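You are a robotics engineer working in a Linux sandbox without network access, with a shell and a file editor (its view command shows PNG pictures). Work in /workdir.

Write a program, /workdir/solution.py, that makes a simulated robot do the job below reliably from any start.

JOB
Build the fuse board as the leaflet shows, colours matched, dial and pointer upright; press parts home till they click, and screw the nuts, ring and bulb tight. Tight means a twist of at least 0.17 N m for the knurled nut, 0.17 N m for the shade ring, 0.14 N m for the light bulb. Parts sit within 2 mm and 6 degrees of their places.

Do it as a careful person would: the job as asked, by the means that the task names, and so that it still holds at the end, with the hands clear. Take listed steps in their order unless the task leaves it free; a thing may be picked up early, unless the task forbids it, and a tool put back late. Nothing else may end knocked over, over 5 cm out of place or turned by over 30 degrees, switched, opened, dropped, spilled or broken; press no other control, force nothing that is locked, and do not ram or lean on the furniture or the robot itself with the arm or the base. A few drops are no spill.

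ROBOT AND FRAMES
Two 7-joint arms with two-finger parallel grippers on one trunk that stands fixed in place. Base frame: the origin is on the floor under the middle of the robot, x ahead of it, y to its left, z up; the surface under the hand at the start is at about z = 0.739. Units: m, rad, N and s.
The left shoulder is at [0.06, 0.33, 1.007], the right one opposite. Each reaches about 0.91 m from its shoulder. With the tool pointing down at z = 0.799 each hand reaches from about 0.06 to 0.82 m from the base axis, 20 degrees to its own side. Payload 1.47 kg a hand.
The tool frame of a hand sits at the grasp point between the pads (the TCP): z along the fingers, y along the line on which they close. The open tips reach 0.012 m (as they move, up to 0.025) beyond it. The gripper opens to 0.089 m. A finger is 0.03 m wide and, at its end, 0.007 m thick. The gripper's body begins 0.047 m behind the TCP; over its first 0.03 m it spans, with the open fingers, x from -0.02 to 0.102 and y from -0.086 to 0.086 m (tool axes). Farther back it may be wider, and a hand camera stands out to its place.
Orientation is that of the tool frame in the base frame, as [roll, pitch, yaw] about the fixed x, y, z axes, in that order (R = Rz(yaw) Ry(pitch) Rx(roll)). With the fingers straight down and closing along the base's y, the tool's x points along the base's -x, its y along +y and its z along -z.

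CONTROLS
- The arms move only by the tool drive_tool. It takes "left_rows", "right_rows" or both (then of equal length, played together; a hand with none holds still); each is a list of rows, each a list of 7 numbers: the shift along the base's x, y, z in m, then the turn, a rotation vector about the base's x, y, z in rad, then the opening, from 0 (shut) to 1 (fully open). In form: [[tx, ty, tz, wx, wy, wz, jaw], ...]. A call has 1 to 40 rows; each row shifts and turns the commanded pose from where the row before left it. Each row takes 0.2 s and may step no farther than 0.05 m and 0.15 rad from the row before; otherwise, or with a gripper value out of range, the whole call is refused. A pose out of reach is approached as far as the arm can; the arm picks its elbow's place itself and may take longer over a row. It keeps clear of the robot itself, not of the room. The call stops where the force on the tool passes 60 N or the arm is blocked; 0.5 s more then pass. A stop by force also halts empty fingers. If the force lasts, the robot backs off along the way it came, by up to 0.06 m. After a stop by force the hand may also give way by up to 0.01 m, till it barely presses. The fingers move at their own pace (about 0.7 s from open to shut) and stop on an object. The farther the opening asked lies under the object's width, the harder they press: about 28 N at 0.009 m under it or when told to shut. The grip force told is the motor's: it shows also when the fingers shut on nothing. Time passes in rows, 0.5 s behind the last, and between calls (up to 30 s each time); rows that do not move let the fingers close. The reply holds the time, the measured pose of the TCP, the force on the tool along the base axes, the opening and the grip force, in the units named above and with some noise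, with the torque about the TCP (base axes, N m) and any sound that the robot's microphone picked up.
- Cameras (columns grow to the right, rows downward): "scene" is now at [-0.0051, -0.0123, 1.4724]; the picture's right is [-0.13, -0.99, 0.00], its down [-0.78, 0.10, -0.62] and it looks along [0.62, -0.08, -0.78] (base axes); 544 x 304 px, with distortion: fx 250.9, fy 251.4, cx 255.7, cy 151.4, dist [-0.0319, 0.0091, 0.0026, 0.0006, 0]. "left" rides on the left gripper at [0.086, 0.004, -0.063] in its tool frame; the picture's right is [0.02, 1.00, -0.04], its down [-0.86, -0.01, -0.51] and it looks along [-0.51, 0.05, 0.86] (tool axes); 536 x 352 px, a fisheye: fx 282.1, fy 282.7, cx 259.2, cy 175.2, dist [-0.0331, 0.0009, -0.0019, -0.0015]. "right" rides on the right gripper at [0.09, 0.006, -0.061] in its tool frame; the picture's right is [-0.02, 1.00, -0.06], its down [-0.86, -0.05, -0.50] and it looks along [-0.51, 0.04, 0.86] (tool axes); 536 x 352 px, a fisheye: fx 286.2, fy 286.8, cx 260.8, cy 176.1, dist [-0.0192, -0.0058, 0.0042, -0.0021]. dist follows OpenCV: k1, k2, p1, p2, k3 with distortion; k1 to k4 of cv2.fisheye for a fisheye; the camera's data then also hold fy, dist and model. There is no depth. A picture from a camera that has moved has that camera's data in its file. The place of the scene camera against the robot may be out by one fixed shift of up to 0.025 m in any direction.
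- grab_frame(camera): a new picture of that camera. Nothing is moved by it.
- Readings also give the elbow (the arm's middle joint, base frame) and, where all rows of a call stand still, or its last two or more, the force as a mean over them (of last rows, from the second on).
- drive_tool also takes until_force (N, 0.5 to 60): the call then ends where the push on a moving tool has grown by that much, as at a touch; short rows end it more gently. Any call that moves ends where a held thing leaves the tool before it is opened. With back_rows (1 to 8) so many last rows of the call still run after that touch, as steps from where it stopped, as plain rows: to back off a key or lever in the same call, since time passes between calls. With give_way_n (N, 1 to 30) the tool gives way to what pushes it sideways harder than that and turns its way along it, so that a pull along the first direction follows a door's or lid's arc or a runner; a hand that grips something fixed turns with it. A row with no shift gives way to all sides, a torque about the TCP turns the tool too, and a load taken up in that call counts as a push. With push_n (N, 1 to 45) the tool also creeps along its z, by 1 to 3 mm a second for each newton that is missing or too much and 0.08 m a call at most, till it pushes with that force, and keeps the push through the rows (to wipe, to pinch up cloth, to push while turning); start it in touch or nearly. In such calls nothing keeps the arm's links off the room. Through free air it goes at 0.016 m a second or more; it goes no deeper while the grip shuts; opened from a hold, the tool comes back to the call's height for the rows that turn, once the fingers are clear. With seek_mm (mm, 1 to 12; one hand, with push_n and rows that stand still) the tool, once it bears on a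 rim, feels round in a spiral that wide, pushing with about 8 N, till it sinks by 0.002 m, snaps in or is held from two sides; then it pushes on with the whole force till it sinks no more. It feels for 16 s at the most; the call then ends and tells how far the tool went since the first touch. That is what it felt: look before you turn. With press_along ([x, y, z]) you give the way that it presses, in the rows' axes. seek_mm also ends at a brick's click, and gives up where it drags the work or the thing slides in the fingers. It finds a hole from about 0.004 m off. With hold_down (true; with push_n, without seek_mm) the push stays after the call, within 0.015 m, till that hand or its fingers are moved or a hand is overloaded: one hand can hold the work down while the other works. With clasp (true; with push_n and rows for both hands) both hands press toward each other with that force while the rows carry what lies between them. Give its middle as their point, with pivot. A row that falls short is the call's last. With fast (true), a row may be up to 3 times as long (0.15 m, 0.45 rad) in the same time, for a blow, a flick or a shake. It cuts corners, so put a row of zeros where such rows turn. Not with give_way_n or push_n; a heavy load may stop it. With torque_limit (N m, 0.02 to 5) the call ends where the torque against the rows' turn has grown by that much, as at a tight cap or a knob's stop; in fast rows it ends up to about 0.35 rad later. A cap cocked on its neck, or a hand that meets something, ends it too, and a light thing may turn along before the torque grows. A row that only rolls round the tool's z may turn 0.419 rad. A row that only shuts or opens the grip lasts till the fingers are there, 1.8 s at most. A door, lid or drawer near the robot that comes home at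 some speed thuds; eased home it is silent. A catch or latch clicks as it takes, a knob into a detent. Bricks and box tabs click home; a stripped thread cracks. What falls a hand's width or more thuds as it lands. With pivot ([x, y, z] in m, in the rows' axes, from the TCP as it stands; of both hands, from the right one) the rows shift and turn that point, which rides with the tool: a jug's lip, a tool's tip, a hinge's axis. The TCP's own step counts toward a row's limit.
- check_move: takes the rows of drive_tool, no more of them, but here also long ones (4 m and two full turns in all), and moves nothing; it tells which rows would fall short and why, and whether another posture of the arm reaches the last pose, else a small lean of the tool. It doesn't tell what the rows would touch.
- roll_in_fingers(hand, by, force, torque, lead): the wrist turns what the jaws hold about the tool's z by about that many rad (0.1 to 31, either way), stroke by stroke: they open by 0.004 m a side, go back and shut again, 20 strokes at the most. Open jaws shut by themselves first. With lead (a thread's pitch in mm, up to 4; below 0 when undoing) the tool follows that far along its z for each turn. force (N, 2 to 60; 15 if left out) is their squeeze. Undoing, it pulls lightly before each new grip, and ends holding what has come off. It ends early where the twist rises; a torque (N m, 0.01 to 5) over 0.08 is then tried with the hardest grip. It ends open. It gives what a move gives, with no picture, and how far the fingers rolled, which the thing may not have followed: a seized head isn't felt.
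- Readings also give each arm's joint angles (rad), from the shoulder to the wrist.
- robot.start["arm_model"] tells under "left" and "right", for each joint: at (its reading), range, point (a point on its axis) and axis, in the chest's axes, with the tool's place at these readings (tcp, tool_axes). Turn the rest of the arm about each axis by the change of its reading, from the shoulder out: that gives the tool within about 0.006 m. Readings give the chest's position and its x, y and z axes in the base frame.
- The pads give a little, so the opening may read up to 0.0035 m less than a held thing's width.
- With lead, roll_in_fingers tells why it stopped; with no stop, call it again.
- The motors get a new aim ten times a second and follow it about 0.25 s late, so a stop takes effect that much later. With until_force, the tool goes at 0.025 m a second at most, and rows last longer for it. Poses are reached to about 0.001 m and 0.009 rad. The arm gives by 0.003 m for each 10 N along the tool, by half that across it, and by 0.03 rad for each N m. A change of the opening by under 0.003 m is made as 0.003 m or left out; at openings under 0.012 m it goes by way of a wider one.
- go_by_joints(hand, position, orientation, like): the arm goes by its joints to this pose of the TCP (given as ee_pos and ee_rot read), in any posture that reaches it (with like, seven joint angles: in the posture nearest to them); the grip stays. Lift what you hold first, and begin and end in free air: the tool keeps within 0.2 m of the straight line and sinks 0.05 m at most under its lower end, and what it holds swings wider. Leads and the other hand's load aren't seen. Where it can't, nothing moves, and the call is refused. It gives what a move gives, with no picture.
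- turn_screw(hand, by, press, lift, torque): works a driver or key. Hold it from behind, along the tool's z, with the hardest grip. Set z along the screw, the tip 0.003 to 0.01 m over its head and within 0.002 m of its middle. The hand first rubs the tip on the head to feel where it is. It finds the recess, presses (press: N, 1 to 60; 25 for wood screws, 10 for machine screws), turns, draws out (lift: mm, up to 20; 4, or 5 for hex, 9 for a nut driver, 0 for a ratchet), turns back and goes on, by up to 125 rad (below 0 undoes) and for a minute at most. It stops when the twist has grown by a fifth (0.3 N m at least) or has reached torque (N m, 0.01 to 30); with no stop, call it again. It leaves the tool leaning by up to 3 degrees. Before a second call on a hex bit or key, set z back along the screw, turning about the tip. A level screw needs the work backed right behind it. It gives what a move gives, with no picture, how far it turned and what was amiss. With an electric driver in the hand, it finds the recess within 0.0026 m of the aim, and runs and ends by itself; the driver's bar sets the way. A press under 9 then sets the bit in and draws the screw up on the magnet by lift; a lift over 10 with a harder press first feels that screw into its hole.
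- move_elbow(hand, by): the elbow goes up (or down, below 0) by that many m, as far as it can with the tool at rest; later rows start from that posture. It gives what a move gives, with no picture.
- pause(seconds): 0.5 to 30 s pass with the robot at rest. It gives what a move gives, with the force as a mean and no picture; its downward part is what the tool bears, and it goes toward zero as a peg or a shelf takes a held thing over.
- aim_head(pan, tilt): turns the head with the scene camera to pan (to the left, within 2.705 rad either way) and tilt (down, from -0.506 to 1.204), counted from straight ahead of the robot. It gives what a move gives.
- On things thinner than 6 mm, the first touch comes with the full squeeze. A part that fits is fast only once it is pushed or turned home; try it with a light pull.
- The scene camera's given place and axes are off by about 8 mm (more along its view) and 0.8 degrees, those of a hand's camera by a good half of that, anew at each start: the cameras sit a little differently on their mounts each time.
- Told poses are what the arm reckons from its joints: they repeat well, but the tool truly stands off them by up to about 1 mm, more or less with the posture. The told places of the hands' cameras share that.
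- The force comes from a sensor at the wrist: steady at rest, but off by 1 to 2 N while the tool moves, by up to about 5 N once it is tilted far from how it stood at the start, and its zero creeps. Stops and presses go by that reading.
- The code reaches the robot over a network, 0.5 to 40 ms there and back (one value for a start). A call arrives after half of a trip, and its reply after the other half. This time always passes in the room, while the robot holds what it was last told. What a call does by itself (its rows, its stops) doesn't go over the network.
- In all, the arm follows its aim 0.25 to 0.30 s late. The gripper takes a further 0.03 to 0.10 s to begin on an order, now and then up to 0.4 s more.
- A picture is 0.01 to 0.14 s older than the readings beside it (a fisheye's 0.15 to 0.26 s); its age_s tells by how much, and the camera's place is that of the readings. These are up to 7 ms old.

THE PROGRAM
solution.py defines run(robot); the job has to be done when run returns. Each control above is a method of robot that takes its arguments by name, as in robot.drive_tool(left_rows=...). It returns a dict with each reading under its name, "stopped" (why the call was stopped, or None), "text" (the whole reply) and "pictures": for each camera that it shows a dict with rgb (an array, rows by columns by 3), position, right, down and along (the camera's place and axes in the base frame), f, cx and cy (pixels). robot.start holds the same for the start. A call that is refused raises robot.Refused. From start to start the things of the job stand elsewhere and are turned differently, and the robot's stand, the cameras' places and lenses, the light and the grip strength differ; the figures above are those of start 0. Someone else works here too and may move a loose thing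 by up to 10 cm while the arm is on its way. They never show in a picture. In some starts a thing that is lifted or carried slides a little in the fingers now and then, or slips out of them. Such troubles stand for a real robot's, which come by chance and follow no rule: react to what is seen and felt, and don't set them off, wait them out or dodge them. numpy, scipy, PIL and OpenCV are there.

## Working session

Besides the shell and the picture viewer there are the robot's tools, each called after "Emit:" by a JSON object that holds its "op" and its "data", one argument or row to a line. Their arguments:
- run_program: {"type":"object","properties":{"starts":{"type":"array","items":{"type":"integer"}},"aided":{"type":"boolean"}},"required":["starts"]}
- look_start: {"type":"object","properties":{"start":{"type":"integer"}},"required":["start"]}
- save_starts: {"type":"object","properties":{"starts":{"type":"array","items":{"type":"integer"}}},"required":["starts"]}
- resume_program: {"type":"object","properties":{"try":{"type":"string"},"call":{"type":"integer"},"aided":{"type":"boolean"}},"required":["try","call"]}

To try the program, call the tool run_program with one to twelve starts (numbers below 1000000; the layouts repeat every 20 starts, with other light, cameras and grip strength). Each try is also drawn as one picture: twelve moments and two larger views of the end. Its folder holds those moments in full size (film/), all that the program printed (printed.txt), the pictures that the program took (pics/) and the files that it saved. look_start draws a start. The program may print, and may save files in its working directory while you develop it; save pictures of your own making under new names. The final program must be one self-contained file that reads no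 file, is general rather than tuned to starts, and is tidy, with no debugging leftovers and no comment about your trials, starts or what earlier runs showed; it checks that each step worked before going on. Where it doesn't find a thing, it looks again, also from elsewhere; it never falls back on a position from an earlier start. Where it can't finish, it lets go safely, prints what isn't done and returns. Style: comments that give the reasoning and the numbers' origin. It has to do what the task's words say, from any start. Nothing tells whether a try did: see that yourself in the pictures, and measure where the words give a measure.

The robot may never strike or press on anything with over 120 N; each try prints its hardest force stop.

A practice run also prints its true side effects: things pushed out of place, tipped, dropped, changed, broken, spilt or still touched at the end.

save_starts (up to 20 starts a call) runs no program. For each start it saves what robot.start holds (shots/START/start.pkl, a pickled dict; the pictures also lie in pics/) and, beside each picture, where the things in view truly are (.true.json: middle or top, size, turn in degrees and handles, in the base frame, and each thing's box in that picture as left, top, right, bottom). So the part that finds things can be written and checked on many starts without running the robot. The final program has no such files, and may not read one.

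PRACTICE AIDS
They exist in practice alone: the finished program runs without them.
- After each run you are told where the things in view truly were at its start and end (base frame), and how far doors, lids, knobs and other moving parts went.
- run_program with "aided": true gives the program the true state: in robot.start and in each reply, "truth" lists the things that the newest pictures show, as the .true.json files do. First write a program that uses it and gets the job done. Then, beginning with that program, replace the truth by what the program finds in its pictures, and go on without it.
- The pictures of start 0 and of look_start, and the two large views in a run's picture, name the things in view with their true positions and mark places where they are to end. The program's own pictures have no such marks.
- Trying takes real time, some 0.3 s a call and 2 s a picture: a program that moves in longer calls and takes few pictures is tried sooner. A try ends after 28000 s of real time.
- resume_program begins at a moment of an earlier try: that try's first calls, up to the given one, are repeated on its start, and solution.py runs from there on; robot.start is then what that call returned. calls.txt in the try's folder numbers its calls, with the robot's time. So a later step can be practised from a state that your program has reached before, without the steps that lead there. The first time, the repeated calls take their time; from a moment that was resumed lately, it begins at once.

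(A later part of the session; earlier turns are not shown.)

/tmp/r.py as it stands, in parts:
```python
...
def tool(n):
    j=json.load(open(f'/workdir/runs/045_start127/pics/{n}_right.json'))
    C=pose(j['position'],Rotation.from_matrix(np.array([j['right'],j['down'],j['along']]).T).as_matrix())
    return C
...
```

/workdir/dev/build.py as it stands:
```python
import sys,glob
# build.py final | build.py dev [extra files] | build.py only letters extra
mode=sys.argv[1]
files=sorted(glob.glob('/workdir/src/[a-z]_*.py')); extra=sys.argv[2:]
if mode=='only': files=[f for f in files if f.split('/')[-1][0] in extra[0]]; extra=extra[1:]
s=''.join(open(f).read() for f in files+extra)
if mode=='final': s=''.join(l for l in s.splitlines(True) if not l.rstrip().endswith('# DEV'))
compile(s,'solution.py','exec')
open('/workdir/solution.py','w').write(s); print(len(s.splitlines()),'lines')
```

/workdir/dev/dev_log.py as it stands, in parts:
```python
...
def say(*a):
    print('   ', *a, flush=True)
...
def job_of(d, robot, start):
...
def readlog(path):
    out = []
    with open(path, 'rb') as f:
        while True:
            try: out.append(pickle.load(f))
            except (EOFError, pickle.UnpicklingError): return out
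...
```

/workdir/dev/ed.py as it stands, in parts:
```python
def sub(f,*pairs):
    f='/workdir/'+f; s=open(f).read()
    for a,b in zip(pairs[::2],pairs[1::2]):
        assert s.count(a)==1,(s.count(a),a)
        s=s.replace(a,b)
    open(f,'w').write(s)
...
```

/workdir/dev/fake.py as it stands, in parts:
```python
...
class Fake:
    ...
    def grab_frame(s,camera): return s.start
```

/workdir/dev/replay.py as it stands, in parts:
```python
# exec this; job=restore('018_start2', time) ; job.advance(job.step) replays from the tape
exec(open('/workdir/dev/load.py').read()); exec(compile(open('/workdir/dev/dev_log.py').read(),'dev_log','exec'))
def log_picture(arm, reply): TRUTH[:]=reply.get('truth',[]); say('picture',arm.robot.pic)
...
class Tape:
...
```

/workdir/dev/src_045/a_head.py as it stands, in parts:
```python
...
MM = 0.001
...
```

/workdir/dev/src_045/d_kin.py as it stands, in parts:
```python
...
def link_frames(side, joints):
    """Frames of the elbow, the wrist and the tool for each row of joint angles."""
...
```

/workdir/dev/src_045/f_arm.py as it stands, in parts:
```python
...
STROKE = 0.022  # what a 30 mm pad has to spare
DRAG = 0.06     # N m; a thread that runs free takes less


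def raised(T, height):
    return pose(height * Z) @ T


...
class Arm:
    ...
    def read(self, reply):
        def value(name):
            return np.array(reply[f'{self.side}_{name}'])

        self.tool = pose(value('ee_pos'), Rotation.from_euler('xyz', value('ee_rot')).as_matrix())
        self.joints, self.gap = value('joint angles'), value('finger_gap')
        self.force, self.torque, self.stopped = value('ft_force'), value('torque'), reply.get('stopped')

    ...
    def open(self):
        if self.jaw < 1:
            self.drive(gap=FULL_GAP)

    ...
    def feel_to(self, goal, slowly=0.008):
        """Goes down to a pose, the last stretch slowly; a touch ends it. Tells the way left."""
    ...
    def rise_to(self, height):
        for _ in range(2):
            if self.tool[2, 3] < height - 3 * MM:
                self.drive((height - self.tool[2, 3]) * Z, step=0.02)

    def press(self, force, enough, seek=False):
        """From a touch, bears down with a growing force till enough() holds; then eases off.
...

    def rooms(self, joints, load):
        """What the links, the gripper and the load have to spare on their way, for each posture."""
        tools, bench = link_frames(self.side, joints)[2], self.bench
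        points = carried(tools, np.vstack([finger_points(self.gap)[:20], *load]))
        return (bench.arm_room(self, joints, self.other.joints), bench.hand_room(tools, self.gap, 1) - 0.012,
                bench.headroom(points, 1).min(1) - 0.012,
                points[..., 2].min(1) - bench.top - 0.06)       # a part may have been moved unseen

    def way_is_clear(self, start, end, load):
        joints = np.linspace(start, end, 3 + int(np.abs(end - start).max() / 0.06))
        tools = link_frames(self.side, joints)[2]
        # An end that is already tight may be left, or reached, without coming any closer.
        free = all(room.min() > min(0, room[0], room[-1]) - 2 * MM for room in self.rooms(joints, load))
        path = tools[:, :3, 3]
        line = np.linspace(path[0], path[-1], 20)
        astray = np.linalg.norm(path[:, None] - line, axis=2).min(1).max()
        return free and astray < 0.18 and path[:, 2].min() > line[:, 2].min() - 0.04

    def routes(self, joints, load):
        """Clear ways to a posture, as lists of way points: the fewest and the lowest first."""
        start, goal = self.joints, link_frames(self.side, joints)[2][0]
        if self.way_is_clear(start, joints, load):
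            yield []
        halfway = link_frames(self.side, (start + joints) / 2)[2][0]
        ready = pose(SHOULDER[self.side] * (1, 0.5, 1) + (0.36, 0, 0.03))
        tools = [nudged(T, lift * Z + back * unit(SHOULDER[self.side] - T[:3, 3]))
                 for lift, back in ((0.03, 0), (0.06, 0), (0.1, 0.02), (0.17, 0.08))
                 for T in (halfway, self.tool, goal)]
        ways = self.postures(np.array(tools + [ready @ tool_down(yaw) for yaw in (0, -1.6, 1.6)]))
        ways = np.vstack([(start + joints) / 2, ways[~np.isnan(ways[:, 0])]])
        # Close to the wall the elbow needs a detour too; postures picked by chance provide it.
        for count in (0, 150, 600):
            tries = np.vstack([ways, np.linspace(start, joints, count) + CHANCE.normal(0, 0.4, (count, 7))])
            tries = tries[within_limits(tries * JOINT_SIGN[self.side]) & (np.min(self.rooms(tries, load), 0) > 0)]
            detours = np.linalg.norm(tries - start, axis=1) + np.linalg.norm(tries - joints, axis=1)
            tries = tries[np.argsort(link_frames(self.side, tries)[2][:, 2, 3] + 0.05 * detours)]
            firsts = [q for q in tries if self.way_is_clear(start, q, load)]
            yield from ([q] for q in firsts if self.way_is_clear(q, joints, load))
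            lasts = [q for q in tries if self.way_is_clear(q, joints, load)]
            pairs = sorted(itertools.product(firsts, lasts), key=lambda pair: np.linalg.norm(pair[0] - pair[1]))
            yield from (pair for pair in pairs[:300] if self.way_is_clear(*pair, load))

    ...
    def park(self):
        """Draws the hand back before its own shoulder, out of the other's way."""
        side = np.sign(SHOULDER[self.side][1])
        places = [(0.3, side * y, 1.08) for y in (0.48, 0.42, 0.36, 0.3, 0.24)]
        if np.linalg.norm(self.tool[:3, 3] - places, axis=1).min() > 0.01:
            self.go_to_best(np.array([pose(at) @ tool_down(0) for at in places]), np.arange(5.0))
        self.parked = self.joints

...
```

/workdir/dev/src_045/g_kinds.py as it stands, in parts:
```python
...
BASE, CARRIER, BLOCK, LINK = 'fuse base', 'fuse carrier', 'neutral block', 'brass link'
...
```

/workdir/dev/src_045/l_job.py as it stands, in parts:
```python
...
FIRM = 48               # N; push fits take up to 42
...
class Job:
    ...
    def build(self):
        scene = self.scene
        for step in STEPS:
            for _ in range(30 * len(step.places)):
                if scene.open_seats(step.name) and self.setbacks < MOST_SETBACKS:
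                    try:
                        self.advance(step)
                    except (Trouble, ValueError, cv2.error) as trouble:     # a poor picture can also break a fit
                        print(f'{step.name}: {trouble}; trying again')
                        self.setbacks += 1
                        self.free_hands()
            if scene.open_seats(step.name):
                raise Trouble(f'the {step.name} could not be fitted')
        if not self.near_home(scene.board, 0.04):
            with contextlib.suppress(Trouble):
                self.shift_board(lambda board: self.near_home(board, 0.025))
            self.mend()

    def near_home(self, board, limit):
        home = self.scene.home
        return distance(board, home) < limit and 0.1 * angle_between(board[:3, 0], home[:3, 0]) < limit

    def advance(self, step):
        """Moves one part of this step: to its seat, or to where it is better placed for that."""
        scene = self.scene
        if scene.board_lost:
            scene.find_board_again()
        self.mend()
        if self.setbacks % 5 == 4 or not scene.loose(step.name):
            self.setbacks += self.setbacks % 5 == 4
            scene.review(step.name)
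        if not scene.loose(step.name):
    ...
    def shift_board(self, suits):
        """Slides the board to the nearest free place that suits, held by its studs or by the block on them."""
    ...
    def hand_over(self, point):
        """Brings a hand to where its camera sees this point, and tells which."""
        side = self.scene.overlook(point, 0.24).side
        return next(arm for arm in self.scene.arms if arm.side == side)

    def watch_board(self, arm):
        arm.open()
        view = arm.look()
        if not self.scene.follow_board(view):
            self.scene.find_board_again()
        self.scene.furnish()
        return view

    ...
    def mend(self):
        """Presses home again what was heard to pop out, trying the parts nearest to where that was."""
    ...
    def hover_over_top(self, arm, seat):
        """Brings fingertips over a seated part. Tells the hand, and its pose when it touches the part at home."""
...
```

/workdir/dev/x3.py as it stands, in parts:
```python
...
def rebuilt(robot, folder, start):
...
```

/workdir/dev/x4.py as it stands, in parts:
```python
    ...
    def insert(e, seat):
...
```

```bash
cd /workdir && cat > /tmp/e.py <<'EOF'
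import sys; sys.path.insert(0,'/workdir/dev')
from ed import *
sub('src/f_arm.py',
'''DRAG = 0.06     # N m; a thread that runs free takes less
''','''DRAG = 0.06     # N m; a thread that runs free takes less
SAG = 0.035     # midway in a long swing, the hand passes some 3 cm lower than even joint steps would take it
''',
'''    def rooms(self, joints, load):
        """What the links, the gripper and the load have to spare on their way, for each posture."""
        tools, bench = link_frames(self.side, joints)[2], self.bench
''','''    def rooms(self, joints, load, sag=0.0):
        """What the links, the gripper and the load have to spare on their way, for each posture."""
        tools, bench = link_frames(self.side, joints)[2], self.bench
        tools[:, 2, 3] -= sag
''',
'''bench.top - 0.06)       # a part''','''bench.top - 0.05)       # a part''',
'''    def way_is_clear(self, start, end, load):
        joints = np.linspace(start, end, 3 + int(np.abs(end - start).max() / 0.06))
        tools = link_frames(self.side, joints)[2]
        # An end that is already tight may be left, or reached, without coming any closer.
        free = all(room.min() > min(0, room[0], room[-1]) - 2 * MM for room in self.rooms(joints, load))
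        path = tools[:, :3, 3]
''','''    def way_is_clear(self, start, end, load, sag):
        joints = np.linspace(start, end, 3 + int(np.abs(end - start).max() / 0.06))
        path = link_frames(self.side, joints)[2][:, :3, 3]
        length = np.linalg.norm(np.diff(path, axis=0), axis=1).sum()
        sag = sag * min(1, length / 0.25) * np.sin(np.linspace(0, np.pi, len(path)))
        # An end that is already tight may be left, or reached, without coming any closer.
        free = all(room.min() > min(0, room[0], room[-1]) - 2 * MM for room in self.rooms(joints, load, sag))
''',
'''        if self.way_is_clear(start, joints, load):
''','''        if self.way_is_clear(start, joints, load, SAG):
''',
'''        for count in (0, 150, 600):
''','''        for count, sag in ((0, SAG), (150, SAG), (150, SAG / 2), (600, 0)):
''',
"self.way_is_clear(start, q, load)]","self.way_is_clear(start, q, load, sag)]",
"self.way_is_clear(q, joints, load))","self.way_is_clear(q, joints, load, sag))",
"self.way_is_clear(q, joints, load)]","self.way_is_clear(q, joints, load, sag)]",
"self.way_is_clear(*pair, load))","self.way_is_clear(*pair, load, sag))")
sub('src/l_job.py',
'''                self.shift_board(lambda board: self.near_home(board, 0.025))
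            self.mend()
''','''                self.shift_board(lambda board: self.near_home(board, 0.025))
        with contextlib.suppress(Trouble):
            self.check_carriers()
        self.mend()

    def check_carriers(self):
        """They stand tall in weak clips, where a mere brush tips them unheard. So each is felt once more."""
        arm = self.hand_over(self.scene.board[:3, 3])
        self.watch_board(arm)
        for seat in (seat for seat in self.scene.done if seat.step.name == CARRIER):
            arm, top = self.hover_over_top(arm, seat)
            if arm.feel_to(raised(top, -4 * MM), 0.012) > 4.6 * MM:
                say('carrier proud', (arm.tool - top)[2, 3] / MM)  # DEV
                arm.press(FIRM * 2 / 3, lambda: False)
            arm.rise_to(top[2, 3] + seat.entry + 0.04)
''')
EOF
python3 /tmp/e.py; grep -n "way_is_clear\|\.rooms(" src/*.py; python3 dev/build.py dev dev/dev_log.py; cat dev/load.py
cat > dev/routes.py <<'EOF'
exec(open('/workdir/dev/replay.py').read())
import sys
_k={}
_mk=make_kinds
def make_kinds(s):
    if s not in _k: _k[s]=_mk(s)
    return _k[s]
wic=Arm.way_is_clear; last=[0,0]
def w(a,s,e,l,sag): last[0]=sag; last[1]+=1; return wic(a,s,e,l,sag)
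Arm.way_is_clear=w
st=pickle.load(open('/workdir/shots/0/start.pkl','rb'))
for run in sys.argv[1:]:
    items=readlog(f'/workdir/runs/{run}/tape.pkl'); C=collections.Counter(); old=new=0; grp=[]; t0=time.process_time()
    for it in items:
        if grp and (it[0]!='go_by_joints' or it[1]['hand']!=grp[0][1]['hand']):
            arm=arms[grp[0][1]['hand']]; q=np.array(grp[-1][1]['like']); last[1]=0
            r=next(arm.routes(q,()),None)
            C[None if r is None else (last[0],'rnd' if last[1]>150 else '')]+=1; old+=len(grp); new+=len(r or [])+1
            if r is None or last[0]<SAG: print('  ',last,arm.side,arm.tool[:3,3],link_frames(arm.side,q)[2][0,:3,3])
            for g in grp:
                if isinstance(g[2],dict): arm.read(g[2])
            grp=[]
        if it[0]=='state':
            job=job_of(it[2],Tape(run,[],0),st); arms={a.side:a for a in job.scene.arms}; C['s']+=1
        elif not C['s']: continue
        elif it[0]=='go_by_joints': grp.append(it)
        elif isinstance(it[2],dict):
            for a in arms.values(): a.read(it[2])
    print(run,dict(C),old,new,'%.0fs'%(time.process_time()-t0),flush=True)
EOF
(timeout 540 python3 dev/routes.py $(cd runs; ls -d 043_*) > /tmp/a.txt 2>&1 & timeout 540 python3 dev/routes.py $(cd runs; ls -d 044_*) > /tmp/b.txt 2>&1; wait); cat /tmp/a.txt /tmp/b.txt | head -70
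```

```text
src/f_arm.py:247:    def way_is_clear(self, start, end, load, sag):
src/f_arm.py:253:        free = all(room.min() > min(0, room[0], room[-1]) - 2 * MM for room in self.rooms(joints, load, sag))
src/f_arm.py:261:        if self.way_is_clear(start, joints, load, SAG):
src/f_arm.py:273:            tries = tries[within_limits(tries * JOINT_SIGN[self.side]) & (np.min(self.rooms(tries, load), 0) > 0)]
src/f_arm.py:276:            firsts = [q for q in tries if self.way_is_clear(start, q, load, sag)]
src/f_arm.py:277:            yield from ([q] for q in firsts if self.way_is_clear(q, joints, load, sag))
src/f_arm.py:278:            lasts = [q for q in tries if self.way_is_clear(q, joints, load, sag)]
src/f_arm.py:280:            yield from (pair for pair in pairs[:300] if self.way_is_clear(*pair, load, sag))
2661 lines
import os
os.environ['OPENBLAS_NUM_THREADS']='1'
import glob,pickle,sys,time,json
for _f in sorted(glob.glob('/workdir/src/[a-y]_*.py')): exec(compile(open(_f).read(),_f,'exec'))
np.set_printoptions(precision=4,suppress=True,linewidth=160)
def overlay(view,items,k=3,crop=None,size=None,mask=False):
    im=view.rgb[...,::-1].copy(); im=(255*(im/255)**.75).astype('u1')
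    if mask: im[view.valid==0,2]=120
    x0=y0=0
    if crop is not None:
        c=view.project(crop[0]); h=int(crop[1]*view.focal[0]/np.linalg.norm(crop[0]-view.eye))+2
        x0,y0=int(c[0])-h,int(c[1])-h; k=size/(2*h)
        im=cv2.warpAffine(im,np.array([[1,0,-x0],[0,1,-y0]],float),(2*h,2*h)); im=cv2.resize(im,(size,size),interpolation=cv2.INTER_CUBIC)
    else: im=cv2.resize(im,None,fx=k,fy=k,interpolation=cv2.INTER_CUBIC)
    for sh,T in items:
        for p in view.project(view.outline(sh,T)[0]):
            x,y=((p-(x0,y0)+.5)*k-.5).round().astype(int); cv2.circle(im,(int(x),int(y)),1 if k>2.5 else 0,(0,255,0),-1)
    return im[::-1,::-1].copy()
def sheet(ims,cols,out='/workdir/v/a.png'):
    h=max(i.shape[0] for i in ims); w=max(i.shape[1] for i in ims)
    M=np.zeros((-(-len(ims)//cols)*h,cols*w,3),np.uint8)
    for k,i in enumerate(ims): M[k//cols*h:k//cols*h+i.shape[0],k%cols*w:k%cols*w+i.shape[1]]=i if i.ndim==3 else i[...,None]
    cv2.imwrite(out,M)
def toolpose(rep,n): return pose(rep[n+'_ee_pos'],Rotation.from_euler('xyz',rep[n+'_ee_rot']).as_matrix())
def readlog(path):
    out=[]
    with open(path,'rb') as f:
        while True:
            try: out.append(pickle.load(f))
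            except EOFError: return out
def mkview(item):
    side,g,r,err=item; v=View(g['pictures'][side],side,toolpose(r,side),r[side+'_finger_gap'],err); v.truth=g.get('truth',[]); return v
def survey(s):
    L=readlog(glob.glob(f'/workdir/runs/00[89]_start{s}/log.pkl')[0]); vs=[mkview(i) for i in L]; tr={}
    for v in vs:
        for t in v.truth: tr[t['name'],tuple(np.round(t['centre'],2))]=t
    b=[t for t in tr.values() if t['name']=='fuse board'][0]
    return vs,list(tr.values()),pose((*b['centre'][:2],b['foot_top_z'][0]))@turn(b['yaw']*DEG*Z),(b['size'][0]+b['size'][1])/.55
043_start80 {'s': 35, (0.035, ''): 93} 112 118 3s
043_start81 {'s': 31, (0.035, ''): 81} 99 101 3s
043_start83 {'s': 34, (0.035, ''): 97} 122 119 3s
043_start84 {'s': 28, (0.035, ''): 75} 93 94 3s
043_start85 {'s': 37, (0.035, ''): 104} 134 138 4s
043_start87 {'s': 39, (0.035, ''): 108} 125 131 4s
043_start89 {'s': 31, (0.035, ''): 79} 96 98 3s
043_start93 {'s': 34, (0.035, ''): 120} 138 135 3s
043_start94 {'s': 33, (0.035, ''): 86} 103 106 3s
043_start95 {'s': 30, (0.035, ''): 72} 82 86 3s
043_start96 {'s': 38, (0.035, ''): 159} 179 184 4s
043_start97 {'s': 33, (0.035, ''): 89} 131 112 3s
044_start100 {'s': 33, (0.035, ''): 83} 101 110 3s
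044_start101 {'s': 29, (0.035, ''): 74} 96 92 3s
044_start102 {'s': 33, (0.035, ''): 84} 108 101 3s
044_start106 {'s': 34, (0.035, ''): 93} 132 117 4s
044_start108 {'s': 32, (0.035, ''): 83} 94 97 3s
044_start110 {'s': 29, (0.035, ''): 76} 99 94 3s
044_start111 {'s': 32, (0.035, ''): 86} 97 103 3s
044_start112 {'s': 31, (0.035, ''): 85} 108 106 3s
044_start113 {'s': 29, (0.035, ''): 81} 95 99 3s
044_start116 {'s': 35, (0.035, ''): 89} 108 104 3s
044_start98 {'s': 31, (0.035, ''): 84} 98 102 3s
044_start99 {'s': 34, (0.035, ''): 91} 107 110 3s
```

```bash
cd /workdir && cat > dev/x4.py <<'EOF'

SAG = 0
def run(robot):
    job = rebuilt(robot, '045_start127', 127)
    def state(): return [(t['centre'], t['tilt'], t['foot_top_z']) for t in robot.grab_frame(camera='scene')['truth'] if 'carrier' in t['name']]
    cc = Job.check_carriers
    def check_carriers(j):
        global SAG
        SAG = 0.035
        print('XX before', state()); cc(j); j.scene.arms[1].park(); j.scene.arms[0].park(); print('XX after', state())
    Job.check_carriers = check_carriers
    job.build()
    print('\n' * 2500)
EOF
python3 dev/build.py dev dev/dev_log.py dev/x3.py dev/x4.py
```

```text
2717 lines
```

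Emit:
{"op": "resume_program", "data": {
  "try": "045_start127",
  "call": 1139,
  "aided": true
}}

```text
start 127: the program ran to its end; ended at 2056 s after 208 calls; force stops 0; side effects: none; picture: runs/055_start127/film.png
truly, at the start (base frame, m): fuse board middle [0.625, -0.024, 0.782], turned -96.0 degrees; neutral block middle [0.417, 0.04, 0.754], turned -178.0 degrees; brass link middle [0.694, -0.266, 0.751], turned -118.0 degrees; yellow-marked fuse base middle [0.404, -0.327, 0.76], turned 61.0 degrees; yellow-marked fuse carrier middle [0.462, 0.416, 0.759], turned -106.0 degrees; pilot lamp middle [0.66, 0.344, 0.76], turned -97.0 degrees; blue-marked fuse base middle [0.403, 0.275, 0.76], turned 93.0 degrees; blue-marked fuse carrier middle [0.749, 0.297, 0.759], turned -46.0 degrees; pilot lamp middle [0.602, 0.456, 0.76], turned -66.0 degrees; red-marked fuse base middle [0.565, 0.268, 0.76], turned -99.0 degrees; red-marked fuse carrier middle [0.771, 0.42, 0.759], turned -137.0 degrees; pilot lamp middle [0.727, 0.227, 0.76], turned -160.0 degrees; voltmeter middle [0.578, 0.205, 0.763], turned -87.0 degrees; selector knob middle [0.787, -0.432, 0.756], turned 27.0 degrees; cable bush middle [0.923, -0.318, 0.756], turned -119.0 degrees; cable bush middle [0.601, -0.276, 0.756], turned -21.0 degrees
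truly, at the end (base frame, m): fuse board middle [0.624, -0.025, 0.782], turned -96.0 degrees; neutral block middle [0.563, -0.149, 0.797], turned 84.0 degrees; brass link middle [0.563, -0.148, 0.814], turned -96.0 degrees; yellow-marked fuse base middle [0.612, 0.036, 0.803], turned -96.0 degrees; yellow-marked fuse carrier middle [0.612, 0.036, 0.823], turned 83.0 degrees; pilot lamp middle [0.704, 0.025, 0.787], turned 35.0 degrees; blue-marked fuse base middle [0.605, -0.023, 0.803], turned 84.0 degrees; blue-marked fuse carrier middle [0.605, -0.023, 0.823], turned 84.0 degrees; pilot lamp middle [0.697, -0.034, 0.787], turned 105.0 degrees; red-marked fuse base middle [0.599, -0.082, 0.803], turned 84.0 degrees; red-marked fuse carrier middle [0.599, -0.082, 0.823], turned -96.0 degrees; pilot lamp middle [0.691, -0.093, 0.787], turned 156.0 degrees; voltmeter middle [0.698, 0.095, 0.784], turned -97.0 degrees; selector knob middle [0.597, 0.106, 0.8], turned -97.0 degrees; cable bush middle [0.536, 0.015, 0.786], turned -161.0 degrees; cable bush middle [0.529, -0.045, 0.786], turned 53.0 degrees
```

```bash
cd /workdir && f=$(ls -d runs/05*_start127 | tail -1)/printed.txt; grep -hE "trying again|heard" $f; sed -n '/^XX before/,/^XX after/p' $f | cut -c1-190; sed -i 's/^SAG = 0$//' dev/x4.py; python3 dev/build.py dev dev/dev_log.py dev/x3.py dev/x4.py
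```

```text
XX before [([0.612, 0.036, 0.823], 0, [0.802, 0.844]), ([0.605, -0.023, 0.823], 0, [0.802, 0.844]), ([0.599, -0.082, 0.825], 2, [0.802, 0.847])]
2013.1 r go_by [579.5, -47.2, 887.5] F [0.6, 0.5, 0.1] g0.0 
2014.5 r drive d=[0.0, 0.0, 0.0] [579.5, -47.2, 887.4] F [0.4, 0.3, 0.3] g88.8 
2015.2 r drive d=[0.0, 0.0, 0.0] [579.5, -47.2, 887.3] F [0.6, 0.3, 0.2] g88.8 
    picture 6 real 421 cpu 22
2016.0 r drive d=[0.0, 0.0, 0.0] [579.5, -47.2, 887.3] F [0.5, 0.2, 0.2] g88.8 
    picture 7 real 423 cpu 22
    board moved [0.2 0.5] 0.07 agree 0.72
2019.2 r go_by [612.2, 35.8, 927.5] F [0.0, 0.3, 0.2] g88.8 
2021.2 r drive d=[0.2, -0.3, -0.6] [612.3, 35.5, 926.3] F [0.2, 0.4, 0.1] g0.0 
2022.0 r drive d=[0.1, -0.0, 0.6] [612.3, 35.5, 926.3] F [0.2, 0.2, 0.3] g0.0 
2022.7 r drive d=[0.1, -0.0, 0.6] [612.2, 35.7, 927.6] F [0.2, 0.2, 0.4] g0.0 
2025.2 r drive until_force=4 d=[0.2, -0.2, -49.9] [612.8, 35.2, 877.9] F [0.2, 0.5, 0.4] g0.0 
2027.2 r drive until_force=4 d=[-0.4, 0.3, -12.2] [612.6, 35.2, 868.9] F [-0.1, 0.0, 0.9] g0.0 stopped in row 7 (right hand): FORCE
2028.3 r drive d=[0.0, 0.0, 58.0] [611.6, 34.8, 926.3] F [0.4, 0.5, 0.4] g0.0 
2029.5 r drive d=[-5.9, -58.2, 0.6] [605.7, -23.1, 927.3] F [-0.2, 0.7, -0.1] g0.0 
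2030.2 r drive d=[0.0, -0.3, -0.4] [606.0, -23.3, 926.6] F [0.2, -0.1, 0.2] g0.0 
2031.0 r drive d=[-0.3, -0.1, 0.3] [606.2, -23.4, 927.7] F [0.2, 0.3, 0.5] g0.0 
2033.7 r drive until_force=4 d=[-0.5, 0.0, -50.0] [605.7, -23.3, 877.8] F [0.1, 0.6, 0.1] g0.0 
2035.9 r drive until_force=4 d=[0.0, -0.1, -12.1] [606.0, -23.2, 869.0] F [0.6, 0.5, 1.1] g0.0 stopped in row 7 (right hand): FORCE
2037.0 r drive d=[0.0, 0.0, 57.9] [605.7, -23.0, 926.0] F [0.6, 0.4, 0.2] g0.0 
2038.8 r drive d=[-6.6, -59.3, 0.9] [600.2, -82.0, 928.4] F [0.6, 0.0, 0.2] g0.0 
2040.2 r drive d=[-1.1, -0.3, -1.5] [598.3, -83.0, 926.0] F [0.2, 0.4, 0.3] g0.0 
2041.0 r drive d=[0.8, 0.7, 0.9] [599.4, -82.0, 927.1] F [0.2, 0.4, 0.6] g0.0 
2043.5 r drive until_force=4 d=[-0.3, -0.3, -49.4] [598.6, -82.3, 877.1] F [0.5, 0.2, 0.1] g0.0 
2045.3 r drive until_force=4 d=[0.5, 0.0, -11.4] [599.2, -82.0, 871.1] F [-0.1, 0.3, 0.6] g0.0 stopped in row 6 (right hand): FORCE
    carrier proud 1.4376064690028167
2046.3 r drive d=[-2.5, -1.1, -6.0] [597.9, -82.8, 869.3] F [-0.8, 0.8, 5.8] g0.0 
2047.2 r drive d=[-2.8, -0.9, -6.0] [597.7, -82.7, 868.8] F [0.4, 0.2, 12.7] g0.0 
2048.2 r drive d=[-2.2, -1.2, -6.0] [597.6, -82.8, 868.9] F [0.8, 1.1, 19.4] g0.0 
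2049.1 r drive d=[-2.0, -0.7, -6.0] [597.4, -82.9, 868.9] F [1.5, 1.4, 26.6] g0.0 
2050.0 r drive d=[-0.9, -0.2, -4.1] [597.4, -82.9, 868.9] F [1.0, 0.7, 31.8] g0.0 
2051.0 r drive d=[7.5, 3.4, 17.2] [597.9, -82.6, 868.8] F [-2.8, -0.9, 12.7] g0.0 
2051.7 r drive d=[1.6, 0.8, 6.7] [597.9, -82.6, 868.8] F [-0.8, -0.5, 3.4] g0.0 
2052.4 r drive d=[0.3, -0.0, 1.5] [598.5, -82.7, 868.8] F [-1.4, -0.1, 2.4] g0.0 
2053.6 r drive d=[0.0, 0.0, 58.1] [598.6, -82.5, 926.1] F [0.5, 0.2, 0.3] g0.0 
2055.7 r go_by [299.9, -480.2, 1079.8] F [0.4, 0.6, 0.1] g0.0 
XX after [([0.612, 0.036, 0.823], 0, [0.802, 0.844]), ([0.605, -0.023, 0.823], 0, [0.802, 0.844]), ([0.599, -0.082, 0.823], 0, [0.802, 0.844])]
2717 lines
```

Emit:
{"op": "resume_program", "data": {
  "try": "045_start127",
  "call": 1139,
  "aided": true
}}

```text
start 127: the program ran to its end; ended at 2081 s after 228 calls; force stops 0; side effects: none; picture: runs/056_start127/film.png
truly, at the start (base frame, m): fuse board middle [0.625, -0.024, 0.782], turned -96.0 degrees; neutral block middle [0.417, 0.04, 0.754], turned -178.0 degrees; brass link middle [0.694, -0.266, 0.751], turned -118.0 degrees; yellow-marked fuse base middle [0.404, -0.327, 0.76], turned 61.0 degrees; yellow-marked fuse carrier middle [0.462, 0.416, 0.759], turned -106.0 degrees; pilot lamp middle [0.66, 0.344, 0.76], turned -97.0 degrees; blue-marked fuse base middle [0.403, 0.275, 0.76], turned 93.0 degrees; blue-marked fuse carrier middle [0.749, 0.297, 0.759], turned -46.0 degrees; pilot lamp middle [0.602, 0.456, 0.76], turned -66.0 degrees; red-marked fuse base middle [0.565, 0.268, 0.76], turned -99.0 degrees; red-marked fuse carrier middle [0.771, 0.42, 0.759], turned -137.0 degrees; pilot lamp middle [0.727,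 0.227, 0.76], turned -160.0 degrees; voltmeter middle [0.578, 0.205, 0.763], turned -87.0 degrees; selector knob middle [0.787, -0.432, 0.756], turned 27.0 degrees; cable bush middle [0.923, -0.318, 0.756], turned -119.0 degrees; cable bush middle [0.601, -0.276, 0.756], turned -21.0 degrees
truly, at the end (base frame, m): fuse board middle [0.624, -0.025, 0.782], turned -96.0 degrees; neutral block middle [0.563, -0.149, 0.797], turned 84.0 degrees; brass link middle [0.563, -0.148, 0.814], turned -96.0 degrees; yellow-marked fuse base middle [0.612, 0.036, 0.803], turned -96.0 degrees; yellow-marked fuse carrier middle [0.612, 0.036, 0.823], turned 83.0 degrees; pilot lamp middle [0.704, 0.025, 0.787], turned 35.0 degrees; blue-marked fuse base middle [0.605, -0.023, 0.803], turned 84.0 degrees; blue-marked fuse carrier middle [0.605, -0.023, 0.823], turned 84.0 degrees; pilot lamp middle [0.697, -0.034, 0.787], turned 105.0 degrees; red-marked fuse base middle [0.598, -0.082, 0.803], turned 84.0 degrees; red-marked fuse carrier middle [0.598, -0.082, 0.823], turned -96.0 degrees; pilot lamp middle [0.691, -0.093, 0.787], turned 156.0 degrees; voltmeter middle [0.698, 0.094, 0.784], turned -97.0 degrees; selector knob middle [0.597, 0.106, 0.8], turned -97.0 degrees; cable bush middle [0.535, 0.015, 0.786], turned -161.0 degrees; cable bush middle [0.529, -0.045, 0.786], turned 53.0 degrees
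```

```bash
cd /workdir; f=$(ls -d runs/05*_start127 | tail -1)/printed.txt; grep -hE "trying again|heard|^XX|carrier proud|twists" $f | cut -c1-220
```

```text
light bulb: it has slid in the fingers; trying again
    twists 0.1 0.11 0.11 0.12 0.12 0.12 0.14 0.14 0.13 0.15 0.15 0.16 0.15 0.15 0.16 0.16 0.17 0.17 0.16 0.15 0.16 0.15 0.26 0.5 0.52
XX before [([0.612, 0.036, 0.823], 0, [0.802, 0.844]), ([0.605, -0.023, 0.823], 0, [0.802, 0.844]), ([0.598, -0.082, 0.823], 0, [0.802, 0.844])]
XX after [([0.612, 0.036, 0.823], 0, [0.802, 0.844]), ([0.605, -0.023, 0.823], 0, [0.802, 0.844]), ([0.598, -0.082, 0.823], 0, [0.802, 0.844])]
```

```bash
cd /workdir && cat > /tmp/e.py <<'EOF'
import sys; sys.path.insert(0,'/workdir/dev')
from ed import *
sub('src/l_job.py',
'''        with contextlib.suppress(Trouble):
            self.check_carriers()
''','''        try:
            self.check_carriers()
        except Trouble as trouble:
            print(f'the carriers could not be felt once more: {trouble}')
''',
"self.hand_over(self.scene.board[:3, 3])","self.hand_over(self.scene.board[:3, 3] + 0.08 * Z)")
EOF
python3 /tmp/e.py && python3 dev/build.py final && python3 -m py_compile solution.py && python3 dev/unused.py; awk 'length>120{print FNR": "length}' solution.py; diff dev/final_045.py solution.py | grep '^>' ; cp -r src dev/src_057; cp solution.py dev/final_057.py
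```

```text
2523 lines
def run 2510
> SAG = 0.035     # midway in a long swing, the hand passes some 3 cm lower than even joint steps would take it
>     def rooms(self, joints, load, sag=0.0):
>         tools[:, 2, 3] -= sag
>                 points[..., 2].min(1) - bench.top - 0.05)       # a part may have been moved unseen
>     def way_is_clear(self, start, end, load, sag):
>         path = link_frames(self.side, joints)[2][:, :3, 3]
>         length = np.linalg.norm(np.diff(path, axis=0), axis=1).sum()
>         sag = sag * min(1, length / 0.25) * np.sin(np.linspace(0, np.pi, len(path)))
>         free = all(room.min() > min(0, room[0], room[-1]) - 2 * MM for room in self.rooms(joints, load, sag))
>         if self.way_is_clear(start, joints, load, SAG):
>         for count, sag in ((0, SAG), (150, SAG), (150, SAG / 2), (600, 0)):
>             firsts = [q for q in tries if self.way_is_clear(start, q, load, sag)]
>             yield from ([q] for q in firsts if self.way_is_clear(q, joints, load, sag))
>             lasts = [q for q in tries if self.way_is_clear(q, joints, load, sag)]
>             yield from (pair for pair in pairs[:300] if self.way_is_clear(*pair, load, sag))
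>         try:
>             self.check_carriers()
>         except Trouble as trouble:
>             print(f'the carriers could not be felt once more: {trouble}')
>         self.mend()
> 
>     def check_carriers(self):
>         """They stand tall in weak clips, where a mere brush tips them unheard. So each is felt once more."""
>         arm = self.hand_over(self.scene.board[:3, 3] + 0.08 * Z)
>         self.watch_board(arm)
>         for seat in (seat for seat in self.scene.done if seat.step.name == CARRIER):
>             arm, top = self.hover_over_top(arm, seat)
>             if arm.feel_to(raised(top, -4 * MM), 0.012) > 4.6 * MM:
>                 arm.press(FIRM * 2 / 3, lambda: False)
>             arm.rise_to(top[2, 3] + seat.entry + 0.04)
```

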